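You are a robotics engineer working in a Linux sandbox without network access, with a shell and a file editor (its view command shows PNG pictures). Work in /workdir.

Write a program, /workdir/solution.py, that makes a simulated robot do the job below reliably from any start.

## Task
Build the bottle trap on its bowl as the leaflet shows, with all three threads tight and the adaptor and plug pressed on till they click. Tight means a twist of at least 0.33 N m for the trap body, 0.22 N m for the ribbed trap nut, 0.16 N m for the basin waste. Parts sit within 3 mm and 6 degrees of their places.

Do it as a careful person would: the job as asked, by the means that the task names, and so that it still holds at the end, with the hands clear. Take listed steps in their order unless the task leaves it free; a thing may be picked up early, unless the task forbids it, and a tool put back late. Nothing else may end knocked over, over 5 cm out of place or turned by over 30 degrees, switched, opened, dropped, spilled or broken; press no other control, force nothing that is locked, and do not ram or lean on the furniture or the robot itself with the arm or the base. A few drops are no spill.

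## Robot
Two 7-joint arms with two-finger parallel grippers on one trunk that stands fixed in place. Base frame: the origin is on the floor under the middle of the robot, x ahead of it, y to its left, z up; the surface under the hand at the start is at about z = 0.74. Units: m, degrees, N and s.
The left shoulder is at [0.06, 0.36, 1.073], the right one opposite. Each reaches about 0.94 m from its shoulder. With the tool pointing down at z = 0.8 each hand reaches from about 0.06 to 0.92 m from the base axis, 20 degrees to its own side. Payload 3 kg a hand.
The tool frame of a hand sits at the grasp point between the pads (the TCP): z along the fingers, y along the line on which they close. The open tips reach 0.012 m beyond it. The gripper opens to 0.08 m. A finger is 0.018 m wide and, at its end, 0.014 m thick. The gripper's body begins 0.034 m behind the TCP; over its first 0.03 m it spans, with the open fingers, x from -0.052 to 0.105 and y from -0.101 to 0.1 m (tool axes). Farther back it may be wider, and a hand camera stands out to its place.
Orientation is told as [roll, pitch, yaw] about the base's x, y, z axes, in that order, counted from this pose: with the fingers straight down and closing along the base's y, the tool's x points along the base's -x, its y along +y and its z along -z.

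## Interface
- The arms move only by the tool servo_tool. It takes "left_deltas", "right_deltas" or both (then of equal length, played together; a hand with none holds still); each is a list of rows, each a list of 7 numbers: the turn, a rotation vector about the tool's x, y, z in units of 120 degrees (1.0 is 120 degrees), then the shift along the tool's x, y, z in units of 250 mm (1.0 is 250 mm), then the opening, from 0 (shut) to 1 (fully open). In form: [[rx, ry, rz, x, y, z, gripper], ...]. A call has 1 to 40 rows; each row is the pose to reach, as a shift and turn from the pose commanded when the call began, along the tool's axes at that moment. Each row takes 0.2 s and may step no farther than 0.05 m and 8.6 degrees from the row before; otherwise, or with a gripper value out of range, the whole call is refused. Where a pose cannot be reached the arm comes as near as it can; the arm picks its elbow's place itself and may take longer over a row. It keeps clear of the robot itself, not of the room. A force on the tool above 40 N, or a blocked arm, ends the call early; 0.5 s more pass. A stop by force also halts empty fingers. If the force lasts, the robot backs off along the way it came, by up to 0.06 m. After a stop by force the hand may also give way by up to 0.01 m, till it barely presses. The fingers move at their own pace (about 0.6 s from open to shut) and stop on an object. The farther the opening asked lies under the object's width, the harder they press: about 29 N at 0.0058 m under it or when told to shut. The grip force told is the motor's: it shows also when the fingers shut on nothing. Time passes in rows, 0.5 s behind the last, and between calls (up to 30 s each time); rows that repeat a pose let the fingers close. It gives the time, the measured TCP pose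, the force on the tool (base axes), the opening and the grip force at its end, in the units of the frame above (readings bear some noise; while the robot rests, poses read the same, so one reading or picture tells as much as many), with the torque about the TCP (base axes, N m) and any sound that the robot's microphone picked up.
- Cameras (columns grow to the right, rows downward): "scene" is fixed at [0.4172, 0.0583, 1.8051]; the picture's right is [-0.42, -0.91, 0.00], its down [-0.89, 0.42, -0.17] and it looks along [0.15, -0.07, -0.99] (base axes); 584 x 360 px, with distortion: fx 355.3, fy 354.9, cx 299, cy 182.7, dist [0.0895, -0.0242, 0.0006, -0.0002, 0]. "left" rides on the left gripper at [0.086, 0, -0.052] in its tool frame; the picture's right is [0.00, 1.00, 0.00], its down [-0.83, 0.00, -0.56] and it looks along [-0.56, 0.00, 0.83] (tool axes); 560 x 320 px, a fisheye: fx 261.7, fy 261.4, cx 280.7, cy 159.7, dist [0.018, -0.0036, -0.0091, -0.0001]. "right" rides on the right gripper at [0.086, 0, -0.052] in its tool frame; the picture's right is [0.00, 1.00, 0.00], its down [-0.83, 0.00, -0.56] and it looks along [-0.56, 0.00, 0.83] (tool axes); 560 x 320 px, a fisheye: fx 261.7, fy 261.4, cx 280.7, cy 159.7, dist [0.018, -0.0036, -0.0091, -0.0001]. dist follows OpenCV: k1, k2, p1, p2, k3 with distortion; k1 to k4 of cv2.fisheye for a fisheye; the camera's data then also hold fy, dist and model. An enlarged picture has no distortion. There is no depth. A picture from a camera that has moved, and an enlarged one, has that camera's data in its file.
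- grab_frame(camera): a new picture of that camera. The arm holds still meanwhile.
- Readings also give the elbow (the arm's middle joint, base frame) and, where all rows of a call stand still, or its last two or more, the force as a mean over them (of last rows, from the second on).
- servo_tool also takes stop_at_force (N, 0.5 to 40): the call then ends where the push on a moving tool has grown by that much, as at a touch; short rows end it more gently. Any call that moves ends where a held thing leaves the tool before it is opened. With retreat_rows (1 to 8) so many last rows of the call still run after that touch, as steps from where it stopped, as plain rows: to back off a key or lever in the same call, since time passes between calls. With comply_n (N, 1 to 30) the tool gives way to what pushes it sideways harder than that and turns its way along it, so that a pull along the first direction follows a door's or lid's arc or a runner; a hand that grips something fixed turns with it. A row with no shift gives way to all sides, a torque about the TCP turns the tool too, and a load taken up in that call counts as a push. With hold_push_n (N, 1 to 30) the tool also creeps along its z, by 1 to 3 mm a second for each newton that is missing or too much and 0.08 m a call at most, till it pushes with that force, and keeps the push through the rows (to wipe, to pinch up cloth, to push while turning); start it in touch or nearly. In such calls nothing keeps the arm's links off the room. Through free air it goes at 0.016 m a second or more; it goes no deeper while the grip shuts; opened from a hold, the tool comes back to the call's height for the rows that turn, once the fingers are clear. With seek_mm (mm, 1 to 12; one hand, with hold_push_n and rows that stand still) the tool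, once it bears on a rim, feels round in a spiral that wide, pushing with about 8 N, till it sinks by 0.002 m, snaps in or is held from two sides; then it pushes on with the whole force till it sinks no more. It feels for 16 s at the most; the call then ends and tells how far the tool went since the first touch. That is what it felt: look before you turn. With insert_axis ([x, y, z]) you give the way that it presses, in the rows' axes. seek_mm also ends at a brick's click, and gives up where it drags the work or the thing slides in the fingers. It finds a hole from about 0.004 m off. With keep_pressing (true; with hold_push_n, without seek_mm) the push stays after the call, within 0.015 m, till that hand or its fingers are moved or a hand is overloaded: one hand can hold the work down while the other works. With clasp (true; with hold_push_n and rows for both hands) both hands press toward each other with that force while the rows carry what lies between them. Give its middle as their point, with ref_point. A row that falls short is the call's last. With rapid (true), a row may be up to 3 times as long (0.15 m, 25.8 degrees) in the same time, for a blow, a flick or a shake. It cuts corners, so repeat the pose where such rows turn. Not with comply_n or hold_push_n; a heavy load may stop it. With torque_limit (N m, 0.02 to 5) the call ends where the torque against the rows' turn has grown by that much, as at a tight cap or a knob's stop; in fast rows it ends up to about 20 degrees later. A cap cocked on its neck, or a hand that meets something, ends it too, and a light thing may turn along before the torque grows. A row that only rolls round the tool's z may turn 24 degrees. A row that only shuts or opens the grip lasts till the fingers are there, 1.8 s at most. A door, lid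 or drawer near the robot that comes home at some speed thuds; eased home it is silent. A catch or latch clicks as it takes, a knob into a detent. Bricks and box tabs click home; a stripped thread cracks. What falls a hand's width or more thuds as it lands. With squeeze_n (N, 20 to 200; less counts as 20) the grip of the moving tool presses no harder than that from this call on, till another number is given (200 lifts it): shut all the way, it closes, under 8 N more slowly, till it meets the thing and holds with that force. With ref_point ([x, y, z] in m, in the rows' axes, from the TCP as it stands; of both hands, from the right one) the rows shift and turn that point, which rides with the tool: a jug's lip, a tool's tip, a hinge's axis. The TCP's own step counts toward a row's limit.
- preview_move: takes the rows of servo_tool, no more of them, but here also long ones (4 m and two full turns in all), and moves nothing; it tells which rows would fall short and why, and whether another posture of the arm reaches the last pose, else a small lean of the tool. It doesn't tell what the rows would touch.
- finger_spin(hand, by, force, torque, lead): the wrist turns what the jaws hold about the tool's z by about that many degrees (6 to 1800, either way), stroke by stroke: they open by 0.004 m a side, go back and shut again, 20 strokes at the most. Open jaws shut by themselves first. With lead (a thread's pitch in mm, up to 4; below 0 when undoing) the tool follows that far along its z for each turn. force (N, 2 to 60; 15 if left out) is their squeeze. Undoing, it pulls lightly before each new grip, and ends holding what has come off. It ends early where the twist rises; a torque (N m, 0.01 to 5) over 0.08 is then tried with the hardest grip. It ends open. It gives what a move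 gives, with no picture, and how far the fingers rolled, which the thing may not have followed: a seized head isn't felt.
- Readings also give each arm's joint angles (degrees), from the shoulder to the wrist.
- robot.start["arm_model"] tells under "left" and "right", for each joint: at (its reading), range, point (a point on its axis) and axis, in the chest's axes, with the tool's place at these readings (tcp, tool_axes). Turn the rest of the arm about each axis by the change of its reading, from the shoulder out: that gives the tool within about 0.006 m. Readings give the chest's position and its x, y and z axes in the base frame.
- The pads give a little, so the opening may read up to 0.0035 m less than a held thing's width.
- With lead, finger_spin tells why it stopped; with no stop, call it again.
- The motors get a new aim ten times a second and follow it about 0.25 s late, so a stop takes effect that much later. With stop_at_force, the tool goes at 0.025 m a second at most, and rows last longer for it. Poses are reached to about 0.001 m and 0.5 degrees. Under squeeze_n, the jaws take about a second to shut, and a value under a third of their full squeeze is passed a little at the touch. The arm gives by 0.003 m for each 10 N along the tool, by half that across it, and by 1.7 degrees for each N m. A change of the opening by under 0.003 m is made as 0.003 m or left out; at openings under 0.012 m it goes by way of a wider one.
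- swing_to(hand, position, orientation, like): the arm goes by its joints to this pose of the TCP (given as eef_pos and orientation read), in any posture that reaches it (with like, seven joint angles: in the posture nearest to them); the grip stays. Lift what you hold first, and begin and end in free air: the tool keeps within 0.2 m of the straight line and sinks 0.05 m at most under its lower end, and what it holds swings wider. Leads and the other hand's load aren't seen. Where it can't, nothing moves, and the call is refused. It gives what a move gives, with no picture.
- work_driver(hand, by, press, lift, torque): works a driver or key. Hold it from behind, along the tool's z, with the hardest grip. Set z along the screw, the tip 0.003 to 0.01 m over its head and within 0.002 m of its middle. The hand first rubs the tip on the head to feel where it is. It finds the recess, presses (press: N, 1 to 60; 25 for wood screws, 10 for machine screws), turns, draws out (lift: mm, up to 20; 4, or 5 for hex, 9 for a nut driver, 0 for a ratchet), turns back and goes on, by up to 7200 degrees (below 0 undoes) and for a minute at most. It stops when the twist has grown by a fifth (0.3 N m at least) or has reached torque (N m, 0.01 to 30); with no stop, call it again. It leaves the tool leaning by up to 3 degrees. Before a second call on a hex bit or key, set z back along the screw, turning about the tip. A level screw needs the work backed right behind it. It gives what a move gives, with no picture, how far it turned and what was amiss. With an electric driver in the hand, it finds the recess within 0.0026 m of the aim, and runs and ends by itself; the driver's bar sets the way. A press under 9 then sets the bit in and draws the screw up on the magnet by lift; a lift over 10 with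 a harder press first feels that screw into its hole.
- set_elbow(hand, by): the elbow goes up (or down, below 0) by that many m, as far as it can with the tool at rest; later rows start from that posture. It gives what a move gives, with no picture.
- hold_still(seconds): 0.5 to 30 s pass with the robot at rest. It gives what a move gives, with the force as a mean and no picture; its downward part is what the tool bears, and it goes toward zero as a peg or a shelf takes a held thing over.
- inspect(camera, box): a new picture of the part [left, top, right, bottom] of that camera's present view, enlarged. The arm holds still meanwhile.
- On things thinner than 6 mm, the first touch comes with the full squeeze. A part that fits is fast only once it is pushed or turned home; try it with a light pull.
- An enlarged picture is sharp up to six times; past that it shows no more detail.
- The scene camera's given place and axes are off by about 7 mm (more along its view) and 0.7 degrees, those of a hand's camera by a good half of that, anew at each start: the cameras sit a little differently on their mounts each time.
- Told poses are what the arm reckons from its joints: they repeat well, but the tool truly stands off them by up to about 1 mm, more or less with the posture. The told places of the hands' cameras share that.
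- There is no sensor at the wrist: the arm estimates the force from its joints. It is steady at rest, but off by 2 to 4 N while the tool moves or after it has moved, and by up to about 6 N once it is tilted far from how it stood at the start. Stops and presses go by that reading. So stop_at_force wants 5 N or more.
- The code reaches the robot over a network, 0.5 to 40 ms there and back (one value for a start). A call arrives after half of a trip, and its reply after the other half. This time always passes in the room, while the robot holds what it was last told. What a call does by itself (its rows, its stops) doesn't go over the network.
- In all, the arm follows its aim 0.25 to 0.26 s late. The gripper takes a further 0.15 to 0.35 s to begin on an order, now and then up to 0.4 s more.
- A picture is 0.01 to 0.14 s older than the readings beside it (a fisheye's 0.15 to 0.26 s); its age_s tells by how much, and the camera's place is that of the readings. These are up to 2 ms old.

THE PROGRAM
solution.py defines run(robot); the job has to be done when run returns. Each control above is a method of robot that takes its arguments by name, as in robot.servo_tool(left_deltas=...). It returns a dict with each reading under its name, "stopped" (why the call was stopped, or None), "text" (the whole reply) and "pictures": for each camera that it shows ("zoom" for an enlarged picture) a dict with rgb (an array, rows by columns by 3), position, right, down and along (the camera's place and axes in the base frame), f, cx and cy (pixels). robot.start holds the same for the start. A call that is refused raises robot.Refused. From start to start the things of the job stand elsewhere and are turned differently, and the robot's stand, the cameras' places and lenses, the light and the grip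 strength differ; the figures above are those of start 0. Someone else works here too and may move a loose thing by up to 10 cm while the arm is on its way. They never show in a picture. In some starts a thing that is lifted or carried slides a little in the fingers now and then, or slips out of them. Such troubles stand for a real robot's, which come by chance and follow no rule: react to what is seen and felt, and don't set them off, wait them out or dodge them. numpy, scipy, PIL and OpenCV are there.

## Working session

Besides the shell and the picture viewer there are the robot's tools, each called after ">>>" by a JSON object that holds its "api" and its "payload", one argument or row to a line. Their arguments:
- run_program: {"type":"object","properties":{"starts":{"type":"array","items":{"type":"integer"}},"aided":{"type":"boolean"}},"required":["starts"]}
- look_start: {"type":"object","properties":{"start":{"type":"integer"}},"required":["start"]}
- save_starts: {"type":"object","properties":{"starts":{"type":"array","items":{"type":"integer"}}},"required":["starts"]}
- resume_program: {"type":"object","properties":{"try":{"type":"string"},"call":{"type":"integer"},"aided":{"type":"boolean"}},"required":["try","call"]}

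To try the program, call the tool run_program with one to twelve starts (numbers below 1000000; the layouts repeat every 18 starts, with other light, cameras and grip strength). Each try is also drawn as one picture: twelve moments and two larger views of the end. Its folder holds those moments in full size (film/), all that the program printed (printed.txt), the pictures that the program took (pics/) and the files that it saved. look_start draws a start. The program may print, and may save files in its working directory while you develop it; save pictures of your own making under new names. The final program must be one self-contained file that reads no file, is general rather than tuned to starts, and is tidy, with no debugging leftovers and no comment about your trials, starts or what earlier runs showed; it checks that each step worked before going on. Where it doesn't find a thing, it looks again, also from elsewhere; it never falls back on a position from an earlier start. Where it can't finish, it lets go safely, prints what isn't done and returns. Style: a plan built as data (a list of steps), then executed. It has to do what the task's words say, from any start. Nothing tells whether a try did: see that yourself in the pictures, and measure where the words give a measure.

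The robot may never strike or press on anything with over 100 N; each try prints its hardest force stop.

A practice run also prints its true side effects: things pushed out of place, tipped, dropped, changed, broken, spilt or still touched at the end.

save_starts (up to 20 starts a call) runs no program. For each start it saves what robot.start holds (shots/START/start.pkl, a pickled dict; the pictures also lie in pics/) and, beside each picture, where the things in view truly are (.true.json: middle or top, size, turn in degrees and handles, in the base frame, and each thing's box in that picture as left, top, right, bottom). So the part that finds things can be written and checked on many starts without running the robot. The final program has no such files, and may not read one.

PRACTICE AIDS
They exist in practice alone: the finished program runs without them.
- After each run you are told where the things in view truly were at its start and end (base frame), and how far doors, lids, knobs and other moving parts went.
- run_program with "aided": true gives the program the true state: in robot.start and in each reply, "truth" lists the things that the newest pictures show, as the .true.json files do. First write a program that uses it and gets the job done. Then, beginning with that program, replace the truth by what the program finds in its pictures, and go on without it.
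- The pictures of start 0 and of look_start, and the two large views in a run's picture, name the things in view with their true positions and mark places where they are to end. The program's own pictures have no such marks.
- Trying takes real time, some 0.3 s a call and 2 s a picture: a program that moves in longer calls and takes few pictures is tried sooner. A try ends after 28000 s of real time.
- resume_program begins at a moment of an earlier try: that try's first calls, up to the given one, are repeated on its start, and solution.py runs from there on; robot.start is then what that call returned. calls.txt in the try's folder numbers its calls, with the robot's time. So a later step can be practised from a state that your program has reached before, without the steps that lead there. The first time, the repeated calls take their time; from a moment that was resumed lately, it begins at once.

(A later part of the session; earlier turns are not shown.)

>>> {"api": "run_program", "payload": {
  "starts": [360,361,362,363,364,365,366,367,368,369,370,371]
}}

```text
start 360: the program ran to its end; ended at 1019 s after 397 calls; force stops 0; side effects: none; picture: runs/056_start360/film.png
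truly, at the start (base frame, m): bowl seal middle [0.573, 0.25, 0.763], turned -90.0 degrees; dip tube middle [0.592, -0.042, 0.776], turned -77.0 degrees; inlet pipe middle [0.672, 0.113, 0.796], turned -77.0 degrees; cone seal middle [0.573, -0.15, 0.763], turned -90.0 degrees; slip ring middle [0.743, 0.15, 0.763], turned -90.0 degrees; trap body middle [0.637, -0.354, 0.778], turned -26.0 degrees; ribbed trap nut middle [0.769, -0.125, 0.762], turned -84.0 degrees; waste adaptor middle [0.654, -0.247, 0.77], turned 133.0 degrees; basin waste middle [0.753, 0.272, 0.776], turned -96.0 degrees; click plug middle [0.551, 0.383, 0.769], turned 106.0 degrees; trap bowl middle [0.683, 0.0, 0.778], turned -90.0 degrees; bottle trap board middle [0.648, 0.0, 0.759], turned -90.0 degrees; bottle trap leaflet middle [0.936, -0.086, 0.873], turned -93.0 degrees
truly, at the end (base frame, m): bowl seal middle [0.683, 0.0, 0.794], turned -72.0 degrees; dip tube middle [0.684, 0.0, 0.796], turned -73.0 degrees; inlet pipe middle [0.683, 0.0, 0.864], turned -74.0 degrees; cone seal middle [0.683, 0.0, 0.874], turned -100.0 degrees; slip ring middle [0.682, 0.0, 0.878], turned -97.0 degrees; trap body middle [0.683, -0.014, 0.833], turned -90.0 degrees; ribbed trap nut middle [0.683, 0.0, 0.873], turned 76.0 degrees; waste adaptor middle [0.683, 0.0, 0.908], turned 133.0 degrees; basin waste middle [0.683, 0.0, 0.936], turned -96.0 degrees; click plug middle [0.683, 0.0, 0.953], turned 106.0 degrees
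truly, parts that move: bench leaf turns from 0 (shut) to 90 (open) degrees: -0 at the start, -0 to -0 on the way, -0 at the end
The trap body is tight at 0.59 N m.
The trap nut is tight at 0.43 N m.
The basin waste is tight at 0.50 N m.
The bottle trap is built.

start 361: the program ran to its end; ended at 1052 s after 384 calls; force stops 0; side effects: none; picture: runs/056_start361/film.png
truly, at the start (base frame, m): bowl seal middle [0.523, 0.2, 0.763], turned -90.0 degrees; dip tube middle [0.492, -0.069, 0.776], turned -79.0 degrees; inlet pipe middle [0.572, 0.093, 0.796], turned -134.0 degrees; cone seal middle [0.523, -0.2, 0.763], turned -90.0 degrees; slip ring middle [0.693, 0.1, 0.763], turned -90.0 degrees; trap body middle [0.704, -0.328, 0.778], turned 29.0 degrees; ribbed trap nut middle [0.6, -0.152, 0.762], turned -174.0 degrees; waste adaptor middle [0.453, -0.276, 0.77], turned 93.0 degrees; basin waste middle [0.653, 0.178, 0.776], turned 174.0 degrees; click plug middle [0.563, 0.393, 0.757], turned -34.0 degrees; trap bowl middle [0.633, -0.05, 0.778], turned -90.0 degrees; bottle trap board middle [0.598, -0.05, 0.759], turned -90.0 degrees; bottle trap leaflet middle [0.881, -0.017, 0.873], turned -91.0 degrees
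truly, at the end (base frame, m): bowl seal middle [0.634, -0.05, 0.794], turned -94.0 degrees; dip tube middle [0.634, -0.05, 0.796], turned -78.0 degrees; inlet pipe middle [0.634, -0.049, 0.864], turned -137.0 degrees; cone seal middle [0.634, -0.05, 0.874], turned -93.0 degrees; slip ring middle [0.634, -0.05, 0.878], turned -97.0 degrees; trap body middle [0.634, -0.064, 0.833], turned -87.0 degrees; ribbed trap nut middle [0.633, -0.05, 0.873], turned -15.0 degrees; waste adaptor middle [0.634, -0.049, 0.908], turned 91.0 degrees; basin waste middle [0.634, -0.049, 0.936], turned -174.0 degrees; click plug middle [0.634, -0.049, 0.953], turned -40.0 degrees
The trap body is tight at 0.64 N m.
The trap nut is tight at 0.42 N m.
While trying to put the basin waste onto the adaptor: the basin waste slipped out of the fingers.
The basin waste is tight at 0.31 N m.
The bottle trap is built.

start 362: the program ran to its end; ended at 1029 s after 368 calls; force stops 0; side effects: none; picture: runs/056_start362/film.png
truly, at the start (base frame, m): bowl seal middle [0.473, 0.2, 0.763], turned -90.0 degrees; dip tube middle [0.462, -0.021, 0.776], turned -166.0 degrees; inlet pipe middle [0.517, 0.087, 0.796], turned 90.0 degrees; cone seal middle [0.473, -0.2, 0.763], turned -90.0 degrees; slip ring middle [0.643, 0.1, 0.763], turned -90.0 degrees; trap body middle [0.661, -0.301, 0.778], turned 67.0 degrees; ribbed trap nut middle [0.671, -0.035, 0.762], turned 147.0 degrees; waste adaptor middle [0.484, -0.385, 0.77], turned 130.0 degrees; basin waste middle [0.595, 0.188, 0.776], turned -179.0 degrees; click plug middle [0.646, 0.264, 0.769], turned -3.0 degrees; trap bowl middle [0.583, -0.05, 0.778], turned -90.0 degrees; bottle trap board middle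 [0.548, -0.05, 0.759], turned -90.0 degrees; bottle trap leaflet middle [0.852, 0.039, 0.873], turned -91.0 degrees
truly, at the end (base frame, m): bowl seal middle [0.583, -0.051, 0.794], turned -94.0 degrees; dip tube middle [0.583, -0.05, 0.796], turned -166.0 degrees; inlet pipe middle [0.584, -0.05, 0.864], turned 89.0 degrees; cone seal middle [0.584, -0.05, 0.874], turned -106.0 degrees; slip ring middle [0.583, -0.05, 0.878], turned -94.0 degrees; trap body middle [0.583, -0.064, 0.833], turned -91.0 degrees; ribbed trap nut middle [0.583, -0.05, 0.873], turned -50.0 degrees; waste adaptor middle [0.584, -0.05, 0.908], turned 131.0 degrees; basin waste middle [0.584, -0.05, 0.936], turned -178.0 degrees; click plug middle [0.584, -0.05, 0.953], turned -4.0 degrees
truly, parts that move: bench leaf turns from 0 (shut) to 90 (open) degrees: -0 at the start, -0 to -0 on the way, -0 at the end
The trap body is tight at 0.56 N m.
The trap nut is tight at 0.37 N m.
The basin waste is tight at 0.59 N m.
The bottle trap is built.

start 363: the program ran to its end; ended at 1289 s after 441 calls; force stops 0; side effects: none; picture: runs/056_start363/film.png
truly, at the start (base frame, m): bowl seal middle [0.423, 0.25, 0.763], turned -90.0 degrees; dip tube middle [0.742, 0.227, 0.764], turned 178.0 degrees; inlet pipe middle [0.473, -0.024, 0.796], turned 98.0 degrees; cone seal middle [0.423, -0.15, 0.763], turned -90.0 degrees; slip ring middle [0.593, 0.15, 0.763], turned -90.0 degrees; trap body middle [0.365, -0.301, 0.777], turned -22.0 degrees; ribbed trap nut middle [0.439, 0.072, 0.762], turned 99.0 degrees; waste adaptor middle [0.618, -0.257, 0.77], turned 87.0 degrees; basin waste middle [0.595, 0.363, 0.776], turned 53.0 degrees; click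 plug middle [0.424, 0.377, 0.769], turned -117.0 degrees; trap bowl middle [0.533, 0.0, 0.778], turned -90.0 degrees; bottle trap board middle [0.498, 0.0, 0.759], turned -90.0 degrees
truly, at the end (base frame, m): bowl seal middle [0.533, 0.0, 0.794], turned -56.0 degrees; dip tube middle [0.533, 0.0, 0.796], turned -135.0 degrees; inlet pipe middle [0.533, 0.0, 0.864], turned 98.0 degrees; cone seal middle [0.533, 0.0, 0.874], turned -100.0 degrees; slip ring middle [0.533, 0.0, 0.878], turned -81.0 degrees; trap body middle [0.533, -0.014, 0.833], turned -92.0 degrees; ribbed trap nut middle [0.533, 0.0, 0.873], turned -97.0 degrees; waste adaptor middle [0.533, 0.0, 0.908], turned 87.0 degrees; basin waste middle [0.533, 0.0, 0.936], turned 57.0 degrees; click plug middle [0.533, 0.0, 0.953], turned -117.0 degrees
truly, parts that move: bench leaf turns from 0 (shut) to 90 (open) degrees: -0 at the start, -0 to -0 on the way, -0 at the end
The trap body is tight at 0.50 N m.
The trap nut is tight at 0.50 N m.
While trying to put the basin waste onto the adaptor: the basin waste slipped out of the fingers.
The basin waste is tight at 0.32 N m.
The bottle trap is built.

start 364: the program ran to its end; ended at 1069 s after 362 calls; force stops 0; side effects: none; picture: runs/056_start364/film.png
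truly, at the start (base frame, m): bowl seal middle [0.423, 0.2, 0.763], turned -90.0 degrees; dip tube middle [0.385, -0.021, 0.776], turned -88.0 degrees; inlet pipe middle [0.498, 0.043, 0.796], turned 136.0 degrees; cone seal middle [0.423, -0.2, 0.763], turned -90.0 degrees; slip ring middle [0.593, 0.1, 0.763], turned -90.0 degrees; trap body middle [0.558, -0.349, 0.778], turned 77.0 degrees; ribbed trap nut middle [0.658, -0.097, 0.758], turned 126.0 degrees; waste adaptor middle [0.391, -0.373, 0.77], turned 61.0 degrees; basin waste middle [0.515, 0.179, 0.776], turned -105.0 degrees; click plug middle [0.551, 0.312, 0.769], turned 38.0 degrees; trap bowl middle [0.533, -0.05, 0.778], turned -90.0 degrees; bottle trap board middle [0.498, -0.05, 0.759], turned -90.0 degrees; bottle trap leaflet middle [0.8, -0.05, 0.873], turned -90.0 degrees
truly, at the end (base frame, m): bowl seal middle [0.533, -0.05, 0.794], turned -94.0 degrees; dip tube middle [0.534, -0.05, 0.796], turned -91.0 degrees; inlet pipe middle [0.533, -0.05, 0.864], turned 133.0 degrees; cone seal middle [0.533, -0.05, 0.874], turned -94.0 degrees; slip ring middle [0.533, -0.05, 0.878], turned -93.0 degrees; trap body middle [0.533, -0.064, 0.833], turned -92.0 degrees; ribbed trap nut middle [0.533, -0.05, 0.873], turned 88.0 degrees; waste adaptor middle [0.533, -0.05, 0.908], turned 63.0 degrees; basin waste middle [0.533, -0.05, 0.936], turned -97.0 degrees; click plug middle [0.533, -0.05, 0.953], turned 38.0 degrees
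truly, parts that move: bench leaf turns from 0 (shut) to 90 (open) degrees: -0 at the start, -0 to -0 on the way, -0 at the end
The trap body is tight at 0.51 N m.
The trap nut is tight at 0.39 N m.
The basin waste is tight at 0.29 N m.
The bottle trap is built.

start 365: the program ran to its end; ended at 1016 s after 373 calls; force stops 0; side effects: none; picture: runs/056_start365/film.png
truly, at the start (base frame, m): bowl seal middle [0.573, 0.2, 0.763], turned -90.0 degrees; dip tube middle [0.52, -0.131, 0.776], turned -25.0 degrees; inlet pipe middle [0.682, 0.079, 0.796], turned -37.0 degrees; cone seal middle [0.573, -0.2, 0.763], turned -90.0 degrees; slip ring middle [0.743, 0.1, 0.763], turned -90.0 degrees; trap body middle [0.602, -0.393, 0.778], turned -29.0 degrees; ribbed trap nut middle [0.762, -0.112, 0.762], turned 65.0 degrees; waste adaptor middle [0.604, -0.295, 0.77], turned -170.0 degrees; basin waste middle [0.54, 0.319, 0.776], turned 9.0 degrees; click plug middle [0.779, 0.217, 0.769], turned 149.0 degrees; trap bowl middle [0.683, -0.05, 0.778], turned -90.0 degrees; bottle trap board middle [0.648, -0.05, 0.759], turned -90.0 degrees; bottle trap leaflet middle [0.925, -0.069, 0.873], turned -92.0 degrees
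truly, at the end (base frame, m): bowl seal middle [0.683, -0.05, 0.794], turned -94.0 degrees; dip tube middle [0.683, -0.05, 0.796], turned -26.0 degrees; inlet pipe middle [0.683, -0.05, 0.864], turned -37.0 degrees; cone seal middle [0.683, -0.05, 0.874], turned -92.0 degrees; slip ring middle [0.683, -0.05, 0.878], turned -94.0 degrees; trap body middle [0.683, -0.064, 0.833], turned -91.0 degrees; ribbed trap nut middle [0.683, -0.05, 0.873], turned -144.0 degrees; waste adaptor middle [0.683, -0.05, 0.908], turned -173.0 degrees; basin waste middle [0.683, -0.05, 0.936], turned -31.0 degrees; click plug middle [0.683, -0.05, 0.953], turned 149.0 degrees
The trap body is tight at 0.51 N m.
The trap nut is tight at 0.38 N m.
While trying to put the basin waste onto the adaptor: the fingers missed the basin waste.
The basin waste is tight at 0.46 N m.
The bottle trap is built.

start 366: the program ran to its end; ended at 1093 s after 423 calls; force stops 0; side effects: none; picture: runs/056_start366/film.png
truly, at the start (base frame, m): bowl seal middle [0.473, 0.25, 0.763], turned -90.0 degrees; dip tube middle [0.652, 0.213, 0.776], turned 88.0 degrees; inlet pipe middle [0.524, 0.034, 0.796], turned -159.0 degrees; cone seal middle [0.473, -0.15, 0.763], turned -90.0 degrees; slip ring middle [0.643, 0.15, 0.763], turned -90.0 degrees; trap body middle [0.63, -0.32, 0.778], turned -26.0 degrees; ribbed trap nut middle [0.62, -0.195, 0.762], turned -16.0 degrees; waste adaptor middle [0.416, -0.225, 0.77], turned -115.0 degrees; basin waste middle [0.581, 0.402, 0.776], turned -110.0 degrees; click plug middle [0.486, 0.386, 0.769], turned -160.0 degrees; trap bowl middle [0.583, 0.0, 0.778], turned -90.0 degrees; bottle trap board middle [0.548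, 0.0, 0.759], turned -90.0 degrees; bottle trap leaflet middle [0.83, -0.006, 0.873], turned -86.0 degrees
truly, at the end (base frame, m): bowl seal middle [0.583, 0.001, 0.794], turned -92.0 degrees; dip tube middle [0.584, 0.0, 0.796], turned 89.0 degrees; inlet pipe middle [0.583, 0.0, 0.864], turned -157.0 degrees; cone seal middle [0.583, 0.0, 0.874], turned -93.0 degrees; slip ring middle [0.583, 0.0, 0.878], turned -94.0 degrees; trap body middle [0.583, -0.014, 0.833], turned -91.0 degrees; ribbed trap nut middle [0.583, 0.0, 0.873], turned 143.0 degrees; waste adaptor middle [0.583, 0.0, 0.908], turned -113.0 degrees; basin waste middle [0.583, 0.0, 0.936], turned -109.0 degrees; click plug middle [0.583, 0.0, 0.953], turned -159.0 degrees
The trap body is tight at 0.67 N m.
The trap nut is tight at 0.51 N m.
The basin waste is tight at 0.56 N m.
The bottle trap is built.

start 367: the program ran to its end; ended at 1145 s after 403 calls; force stops 0; side effects: none; picture: runs/056_start367/film.png
truly, at the start (base frame, m): bowl seal middle [0.623, 0.25, 0.763], turned -90.0 degrees; dip tube middle [0.817, -0.084, 0.776], turned -39.0 degrees; inlet pipe middle [0.696, 0.076, 0.796], turned -14.0 degrees; cone seal middle [0.623, -0.15, 0.763], turned -90.0 degrees; slip ring middle [0.793, 0.15, 0.763], turned -90.0 degrees; trap body middle [0.762, -0.33, 0.778], turned -99.0 degrees; ribbed trap nut middle [0.544, 0.046, 0.76], turned 178.0 degrees; waste adaptor middle [0.689, -0.287, 0.77], turned -180.0 degrees; basin waste middle [0.696, 0.287, 0.776], turned 175.0 degrees; click plug middle [0.618, 0.382, 0.769], turned -54.0 degrees; trap bowl middle [0.733, 0.0, 0.778], turned -90.0 degrees; bottle trap board middle [0.698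, 0.0, 0.759], turned -90.0 degrees
truly, at the end (base frame, m): bowl seal middle [0.732, 0.0, 0.794], turned -94.0 degrees; dip tube middle [0.733, 0.0, 0.796], turned -40.0 degrees; inlet pipe middle [0.733, 0.0, 0.864], turned -18.0 degrees; cone seal middle [0.733, 0.0, 0.874], turned -102.0 degrees; slip ring middle [0.733, 0.0, 0.878], turned -99.0 degrees; trap body middle [0.732, -0.014, 0.833], turned -93.0 degrees; ribbed trap nut middle [0.733, 0.0, 0.873], turned -36.0 degrees; waste adaptor middle [0.733, 0.0, 0.908], turned 177.0 degrees; basin waste middle [0.733, 0.0, 0.936], turned -179.0 degrees; click plug middle [0.733, 0.0, 0.953], turned 20.0 degrees
truly, parts that move: bench leaf turns from 0 (shut) to 90 (open) degrees: -0 at the start, -0 to -0 on the way, -0 at the end
The trap body is tight at 0.49 N m.
While trying to put the trap nut onto the inlet pipe: the trap nut slipped out of the fingers.
The trap nut is tight at 0.41 N m.
The basin waste is tight at 0.24 N m.
The bottle trap is built.

start 368: the program ran to its end; ended at 944 s after 352 calls; force stops 0; side effects: none; picture: runs/056_start368/film.png
truly, at the start (base frame, m): bowl seal middle [0.623, 0.1, 0.763], turned -90.0 degrees; dip tube middle [0.584, -0.015, 0.776], turned 165.0 degrees; inlet pipe middle [0.667, 0.003, 0.796], turned 98.0 degrees; cone seal middle [0.623, -0.3, 0.763], turned -90.0 degrees; slip ring middle [0.793, 0.0, 0.763], turned -90.0 degrees; trap body middle [0.691, -0.474, 0.778], turned -52.0 degrees; ribbed trap nut middle [0.66, -0.19, 0.762], turned 145.0 degrees; waste adaptor middle [0.57, -0.478, 0.77], turned 73.0 degrees; basin waste middle [0.574, 0.183, 0.776], turned 80.0 degrees; click plug middle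 [0.788, 0.157, 0.769], turned 17.0 degrees; trap bowl middle [0.733, -0.15, 0.778], turned -90.0 degrees; bottle trap board middle [0.698, -0.15, 0.759], turned -90.0 degrees; bottle trap leaflet middle [0.995, -0.169, 0.873], turned -87.0 degrees
truly, at the end (base frame, m): bowl seal middle [0.733, -0.149, 0.794], turned -88.0 degrees; dip tube middle [0.734, -0.149, 0.796], turned 164.0 degrees; inlet pipe middle [0.734, -0.15, 0.864], turned 114.0 degrees; cone seal middle [0.734, -0.15, 0.874], turned -94.0 degrees; trap body middle [0.734, -0.164, 0.833], turned -89.0 degrees; ribbed trap nut middle [0.733, -0.15, 0.873], turned -48.0 degrees; waste adaptor middle [0.734, -0.15, 0.908], turned 67.0 degrees; basin waste middle [0.734, -0.15, 0.936], turned 80.0 degrees; click plug middle [0.734, -0.15, 0.953], turned 32.0 degrees
The trap body is tight at 0.57 N m.
While trying to put the inlet pipe onto the trap body: the inlet pipe slipped out of the fingers.
The trap nut is tight at 0.41 N m.
The basin waste is tight at 0.36 N m.
The bottle trap is built.

start 369: the program ran to its end; ended at 1085 s after 362 calls; force stops 0; side effects: none; picture: runs/056_start369/film.png
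truly, at the start (base frame, m): bowl seal middle [0.473, 0.2, 0.763], turned -90.0 degrees; dip tube middle [0.441, -0.13, 0.776], turned 39.0 degrees; inlet pipe middle [0.561, 0.079, 0.796], turned -26.0 degrees; cone seal middle [0.473, -0.2, 0.763], turned -90.0 degrees; slip ring middle [0.643, 0.1, 0.763], turned -90.0 degrees; trap body middle [0.601, -0.372, 0.778], turned -133.0 degrees; ribbed trap nut middle [0.432, 0.08, 0.762], turned -131.0 degrees; waste adaptor middle [0.471, -0.397, 0.77], turned 93.0 degrees; basin waste middle [0.641, 0.24, 0.776], turned 12.0 degrees; click plug middle [0.417, 0.279, 0.769], turned -169.0 degrees; trap bowl middle [0.583, -0.05, 0.778], turned -90.0 degrees; bottle trap board middle [0.548, -0.05, 0.759], turned -90.0 degrees; bottle trap leaflet middle [0.825, 0.057, 0.873], turned -87.0 degrees
truly, at the end (base frame, m): bowl seal middle [0.583, -0.051, 0.794], turned -98.0 degrees; dip tube middle [0.583, -0.05, 0.796], turned 38.0 degrees; inlet pipe middle [0.583, -0.051, 0.864], turned -25.0 degrees; cone seal middle [0.583, -0.051, 0.874], turned -94.0 degrees; slip ring middle [0.583, -0.051, 0.878], turned -98.0 degrees; trap body middle [0.583, -0.064, 0.833], turned -89.0 degrees; ribbed trap nut middle [0.583, -0.05, 0.873], turned 37.0 degrees; waste adaptor middle [0.583, -0.051, 0.908], turned 92.0 degrees; basin waste middle [0.583, -0.051, 0.936], turned 14.0 degrees; click plug middle [0.583, -0.051, 0.953], turned -168.0 degrees
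truly, parts that move: bench leaf turns from 0 (shut) to 90 (open) degrees: -0 at the start, -0 to -0 on the way, -0 at the end
While trying to put the trap body onto the dip tube: the trap body slipped out of the fingers.
The trap body is tight at 0.53 N m.
The trap nut is tight at 0.32 N m.
The basin waste is tight at 0.28 N m.
The bottle trap is built.

start 370: the program ran to its end; ended at 1060 s after 390 calls; force stops 0; side effects: none; picture: runs/056_start370/film.png
truly, at the start (base frame, m): bowl seal middle [0.523, 0.15, 0.763], turned -90.0 degrees; dip tube middle [0.488, -0.14, 0.776], turned -39.0 degrees; inlet pipe middle [0.578, -0.016, 0.796], turned 78.0 degrees; cone seal middle [0.523, -0.25, 0.763], turned -90.0 degrees; slip ring middle [0.693, 0.05, 0.763], turned -90.0 degrees; trap body middle [0.59, -0.389, 0.778], turned -79.0 degrees; ribbed trap nut middle [0.454, -0.247, 0.762], turned 149.0 degrees; waste adaptor middle [0.466, -0.359, 0.77], turned 46.0 degrees; basin waste middle [0.691, 0.132, 0.776], turned 63.0 degrees; click plug middle [0.695, 0.28, 0.769], turned 67.0 degrees; trap bowl middle [0.633, -0.1, 0.778], turned -90.0 degrees; bottle trap board middle [0.598, -0.1, 0.759], turned -90.0 degrees
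truly, at the end (base frame, m): bowl seal middle [0.634, -0.1, 0.794], turned -94.0 degrees; dip tube middle [0.633, -0.1, 0.796], turned -39.0 degrees; inlet pipe middle [0.634, -0.1, 0.864], turned 79.0 degrees; cone seal middle [0.633, -0.1, 0.874], turned -85.0 degrees; slip ring middle [0.633, -0.1, 0.878], turned -110.0 degrees; trap body middle [0.633, -0.114, 0.833], turned -90.0 degrees; ribbed trap nut middle [0.633, -0.1, 0.873], turned -48.0 degrees; waste adaptor middle [0.634, -0.1, 0.908], turned 39.0 degrees; basin waste middle [0.634, -0.1, 0.936], turned 64.0 degrees; click plug middle [0.634, -0.1, 0.953], turned 67.0 degrees
While trying to put the dip tube onto the bowl: the fingers missed the dip tube.
The trap body is tight at 0.69 N m.
The trap nut is tight at 0.35 N m.
The basin waste is tight at 0.34 N m.
The bottle trap is built.

start 371: the program ran to its end; ended at 1160 s after 434 calls; force stops 0; side effects: none; picture: runs/056_start371/film.png
truly, at the start (base frame, m): bowl seal middle [0.573, 0.15, 0.763], turned -90.0 degrees; dip tube middle [0.527, -0.138, 0.776], turned 48.0 degrees; inlet pipe middle [0.648, 0.005, 0.796], turned 7.0 degrees; cone seal middle [0.573, -0.25, 0.763], turned -90.0 degrees; slip ring middle [0.743, 0.05, 0.763], turned -90.0 degrees; trap body middle [0.57, -0.422, 0.778], turned -126.0 degrees; ribbed trap nut middle [0.795, -0.068, 0.762], turned -166.0 degrees; waste adaptor middle [0.702, -0.417, 0.77], turned 112.0 degrees; basin waste middle [0.745, 0.188, 0.776], turned 62.0 degrees; click plug middle [0.724, 0.285, 0.769], turned 59.0 degrees; trap bowl middle [0.683, -0.1, 0.778], turned -90.0 degrees; bottle trap board middle [0.648, -0.1, 0.759], turned -90.0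 degrees; bottle trap leaflet middle [0.95, -0.093, 0.873], turned -90.0 degrees
truly, at the end (base frame, m): bowl seal middle [0.684, -0.1, 0.794], turned -93.0 degrees; dip tube middle [0.684, -0.1, 0.796], turned 47.0 degrees; inlet pipe middle [0.684, -0.1, 0.864], turned 13.0 degrees; cone seal middle [0.683, -0.1, 0.874], turned -95.0 degrees; slip ring middle [0.684, -0.1, 0.878], turned -101.0 degrees; trap body middle [0.683, -0.114, 0.833], turned -92.0 degrees; ribbed trap nut middle [0.684, -0.1, 0.873], turned -8.0 degrees; waste adaptor middle [0.684, -0.1, 0.908], turned 112.0 degrees; basin waste middle [0.684, -0.1, 0.936], turned 86.0 degrees; click plug middle [0.684, -0.1, 0.953], turned 119.0 degrees
truly, parts that move: bench leaf turns from 0 (shut) to 90 (open) degrees: -0 at the start, -0 to -0 on the way, -0 at the end
While trying to put the trap body onto the dip tube: the trap body slipped out of the fingers.
The trap body is tight at 0.60 N m.
The trap nut is tight at 0.37 N m.
While trying to put the basin waste onto the adaptor: the basin waste slipped out of the fingers.
The basin waste is tight at 0.24 N m.
The bottle trap is built.
```

```bash
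cd /workdir && ls runs/056_start361 | head; head -5 runs/056_start361/calls.txt | cut -c1-300; for d in runs/056_start3*; do echo $d snap $(grep -c -i "snap\|click" $d/calls.txt) crack $(grep -c -i crack $d/calls.txt) thud $(grep -c -i thud $d/calls.txt); done
```

```text
calls.txt
film
film.png
pics
printed.txt
solution.py
1 2.4 s servo_tool
2 2.4 s grab_frame
3 5.0 s servo_tool
4 5.0 s grab_frame
5 9.0 s servo_tool
runs/056_start360 snap 0 crack 0 thud 0
runs/056_start361 snap 0 crack 0 thud 0
runs/056_start362 snap 0 crack 0 thud 0
runs/056_start363 snap 0 crack 0 thud 0
runs/056_start364 snap 0 crack 0 thud 0
runs/056_start365 snap 0 crack 0 thud 0
runs/056_start366 snap 0 crack 0 thud 0
runs/056_start367 snap 0 crack 0 thud 0
runs/056_start368 snap 0 crack 0 thud 0
runs/056_start369 snap 0 crack 0 thud 0
runs/056_start370 snap 0 crack 0 thud 0
runs/056_start371 snap 0 crack 0 thud 0
```

View /workdir/runs/056_start368/film.png

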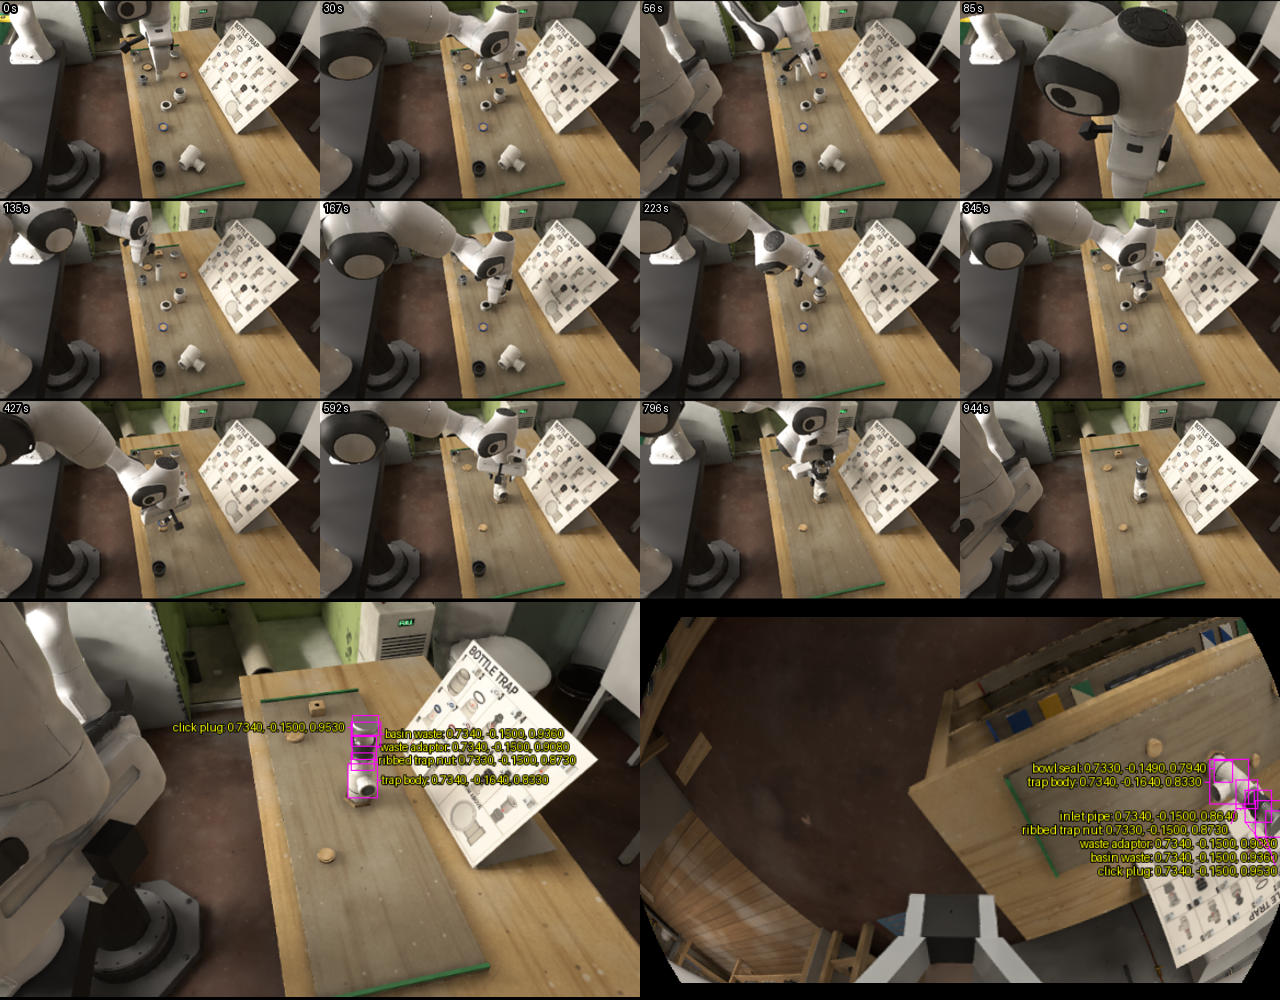

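```bash
cd /workdir && python3 - <<'P'
import glob,cv2,numpy as np
fs=sorted(glob.glob('runs/056_start368/pics/*.png')); print(len(fs), fs[:3], fs[-1])
red=[]
for f in fs:
    im=cv2.imread(f).astype(float); r=((im[...,2]>1.6*im[...,1])&(im[...,2]>1.6*im[...,0])&(im[...,2]>110)).mean()
    red.append(r)
idx=[i for i,r in enumerate(red) if r>0.002]; print([(fs[i].split('/')[-1],round(red[i],3)) for i in idx])
last=idx[-1]; sel=range(max(0,last-5),min(len(fs),last+3))
tiles=[cv2.putText(cv2.resize(cv2.imread(fs[i]),(320,320)),fs[i].split('/')[-1],(4,18),0,.6,(0,255,255),2) for i in sel]
cv2.imwrite('/tmp/slip368.png',np.vstack([np.hstack(tiles[:4]),np.hstack(tiles[4:8])]))
P
```

```text
74 ['runs/056_start368/pics/000_left.png', 'runs/056_start368/pics/000_right.png', 'runs/056_start368/pics/000_scene.png'] runs/056_start368/pics/395_zoom.png
[('058_zoom.png', np.float64(0.024)), ('125_zoom.png', np.float64(0.002)), ('132_zoom.png', np.float64(0.003)), ('135_zoom.png', np.float64(0.003)), ('169_zoom.png', np.float64(0.003)), ('171_zoom.png', np.float64(0.002)), ('175_zoom.png', np.float64(0.005)), ('188_zoom.png', np.float64(0.005)), ('200_zoom.png', np.float64(0.003)), ('206_zoom.png', np.float64(0.004)), ('209_zoom.png', np.float64(0.051)), ('216_zoom.png', np.float64(0.013)), ('232_zoom.png', np.float64(0.005))]
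```

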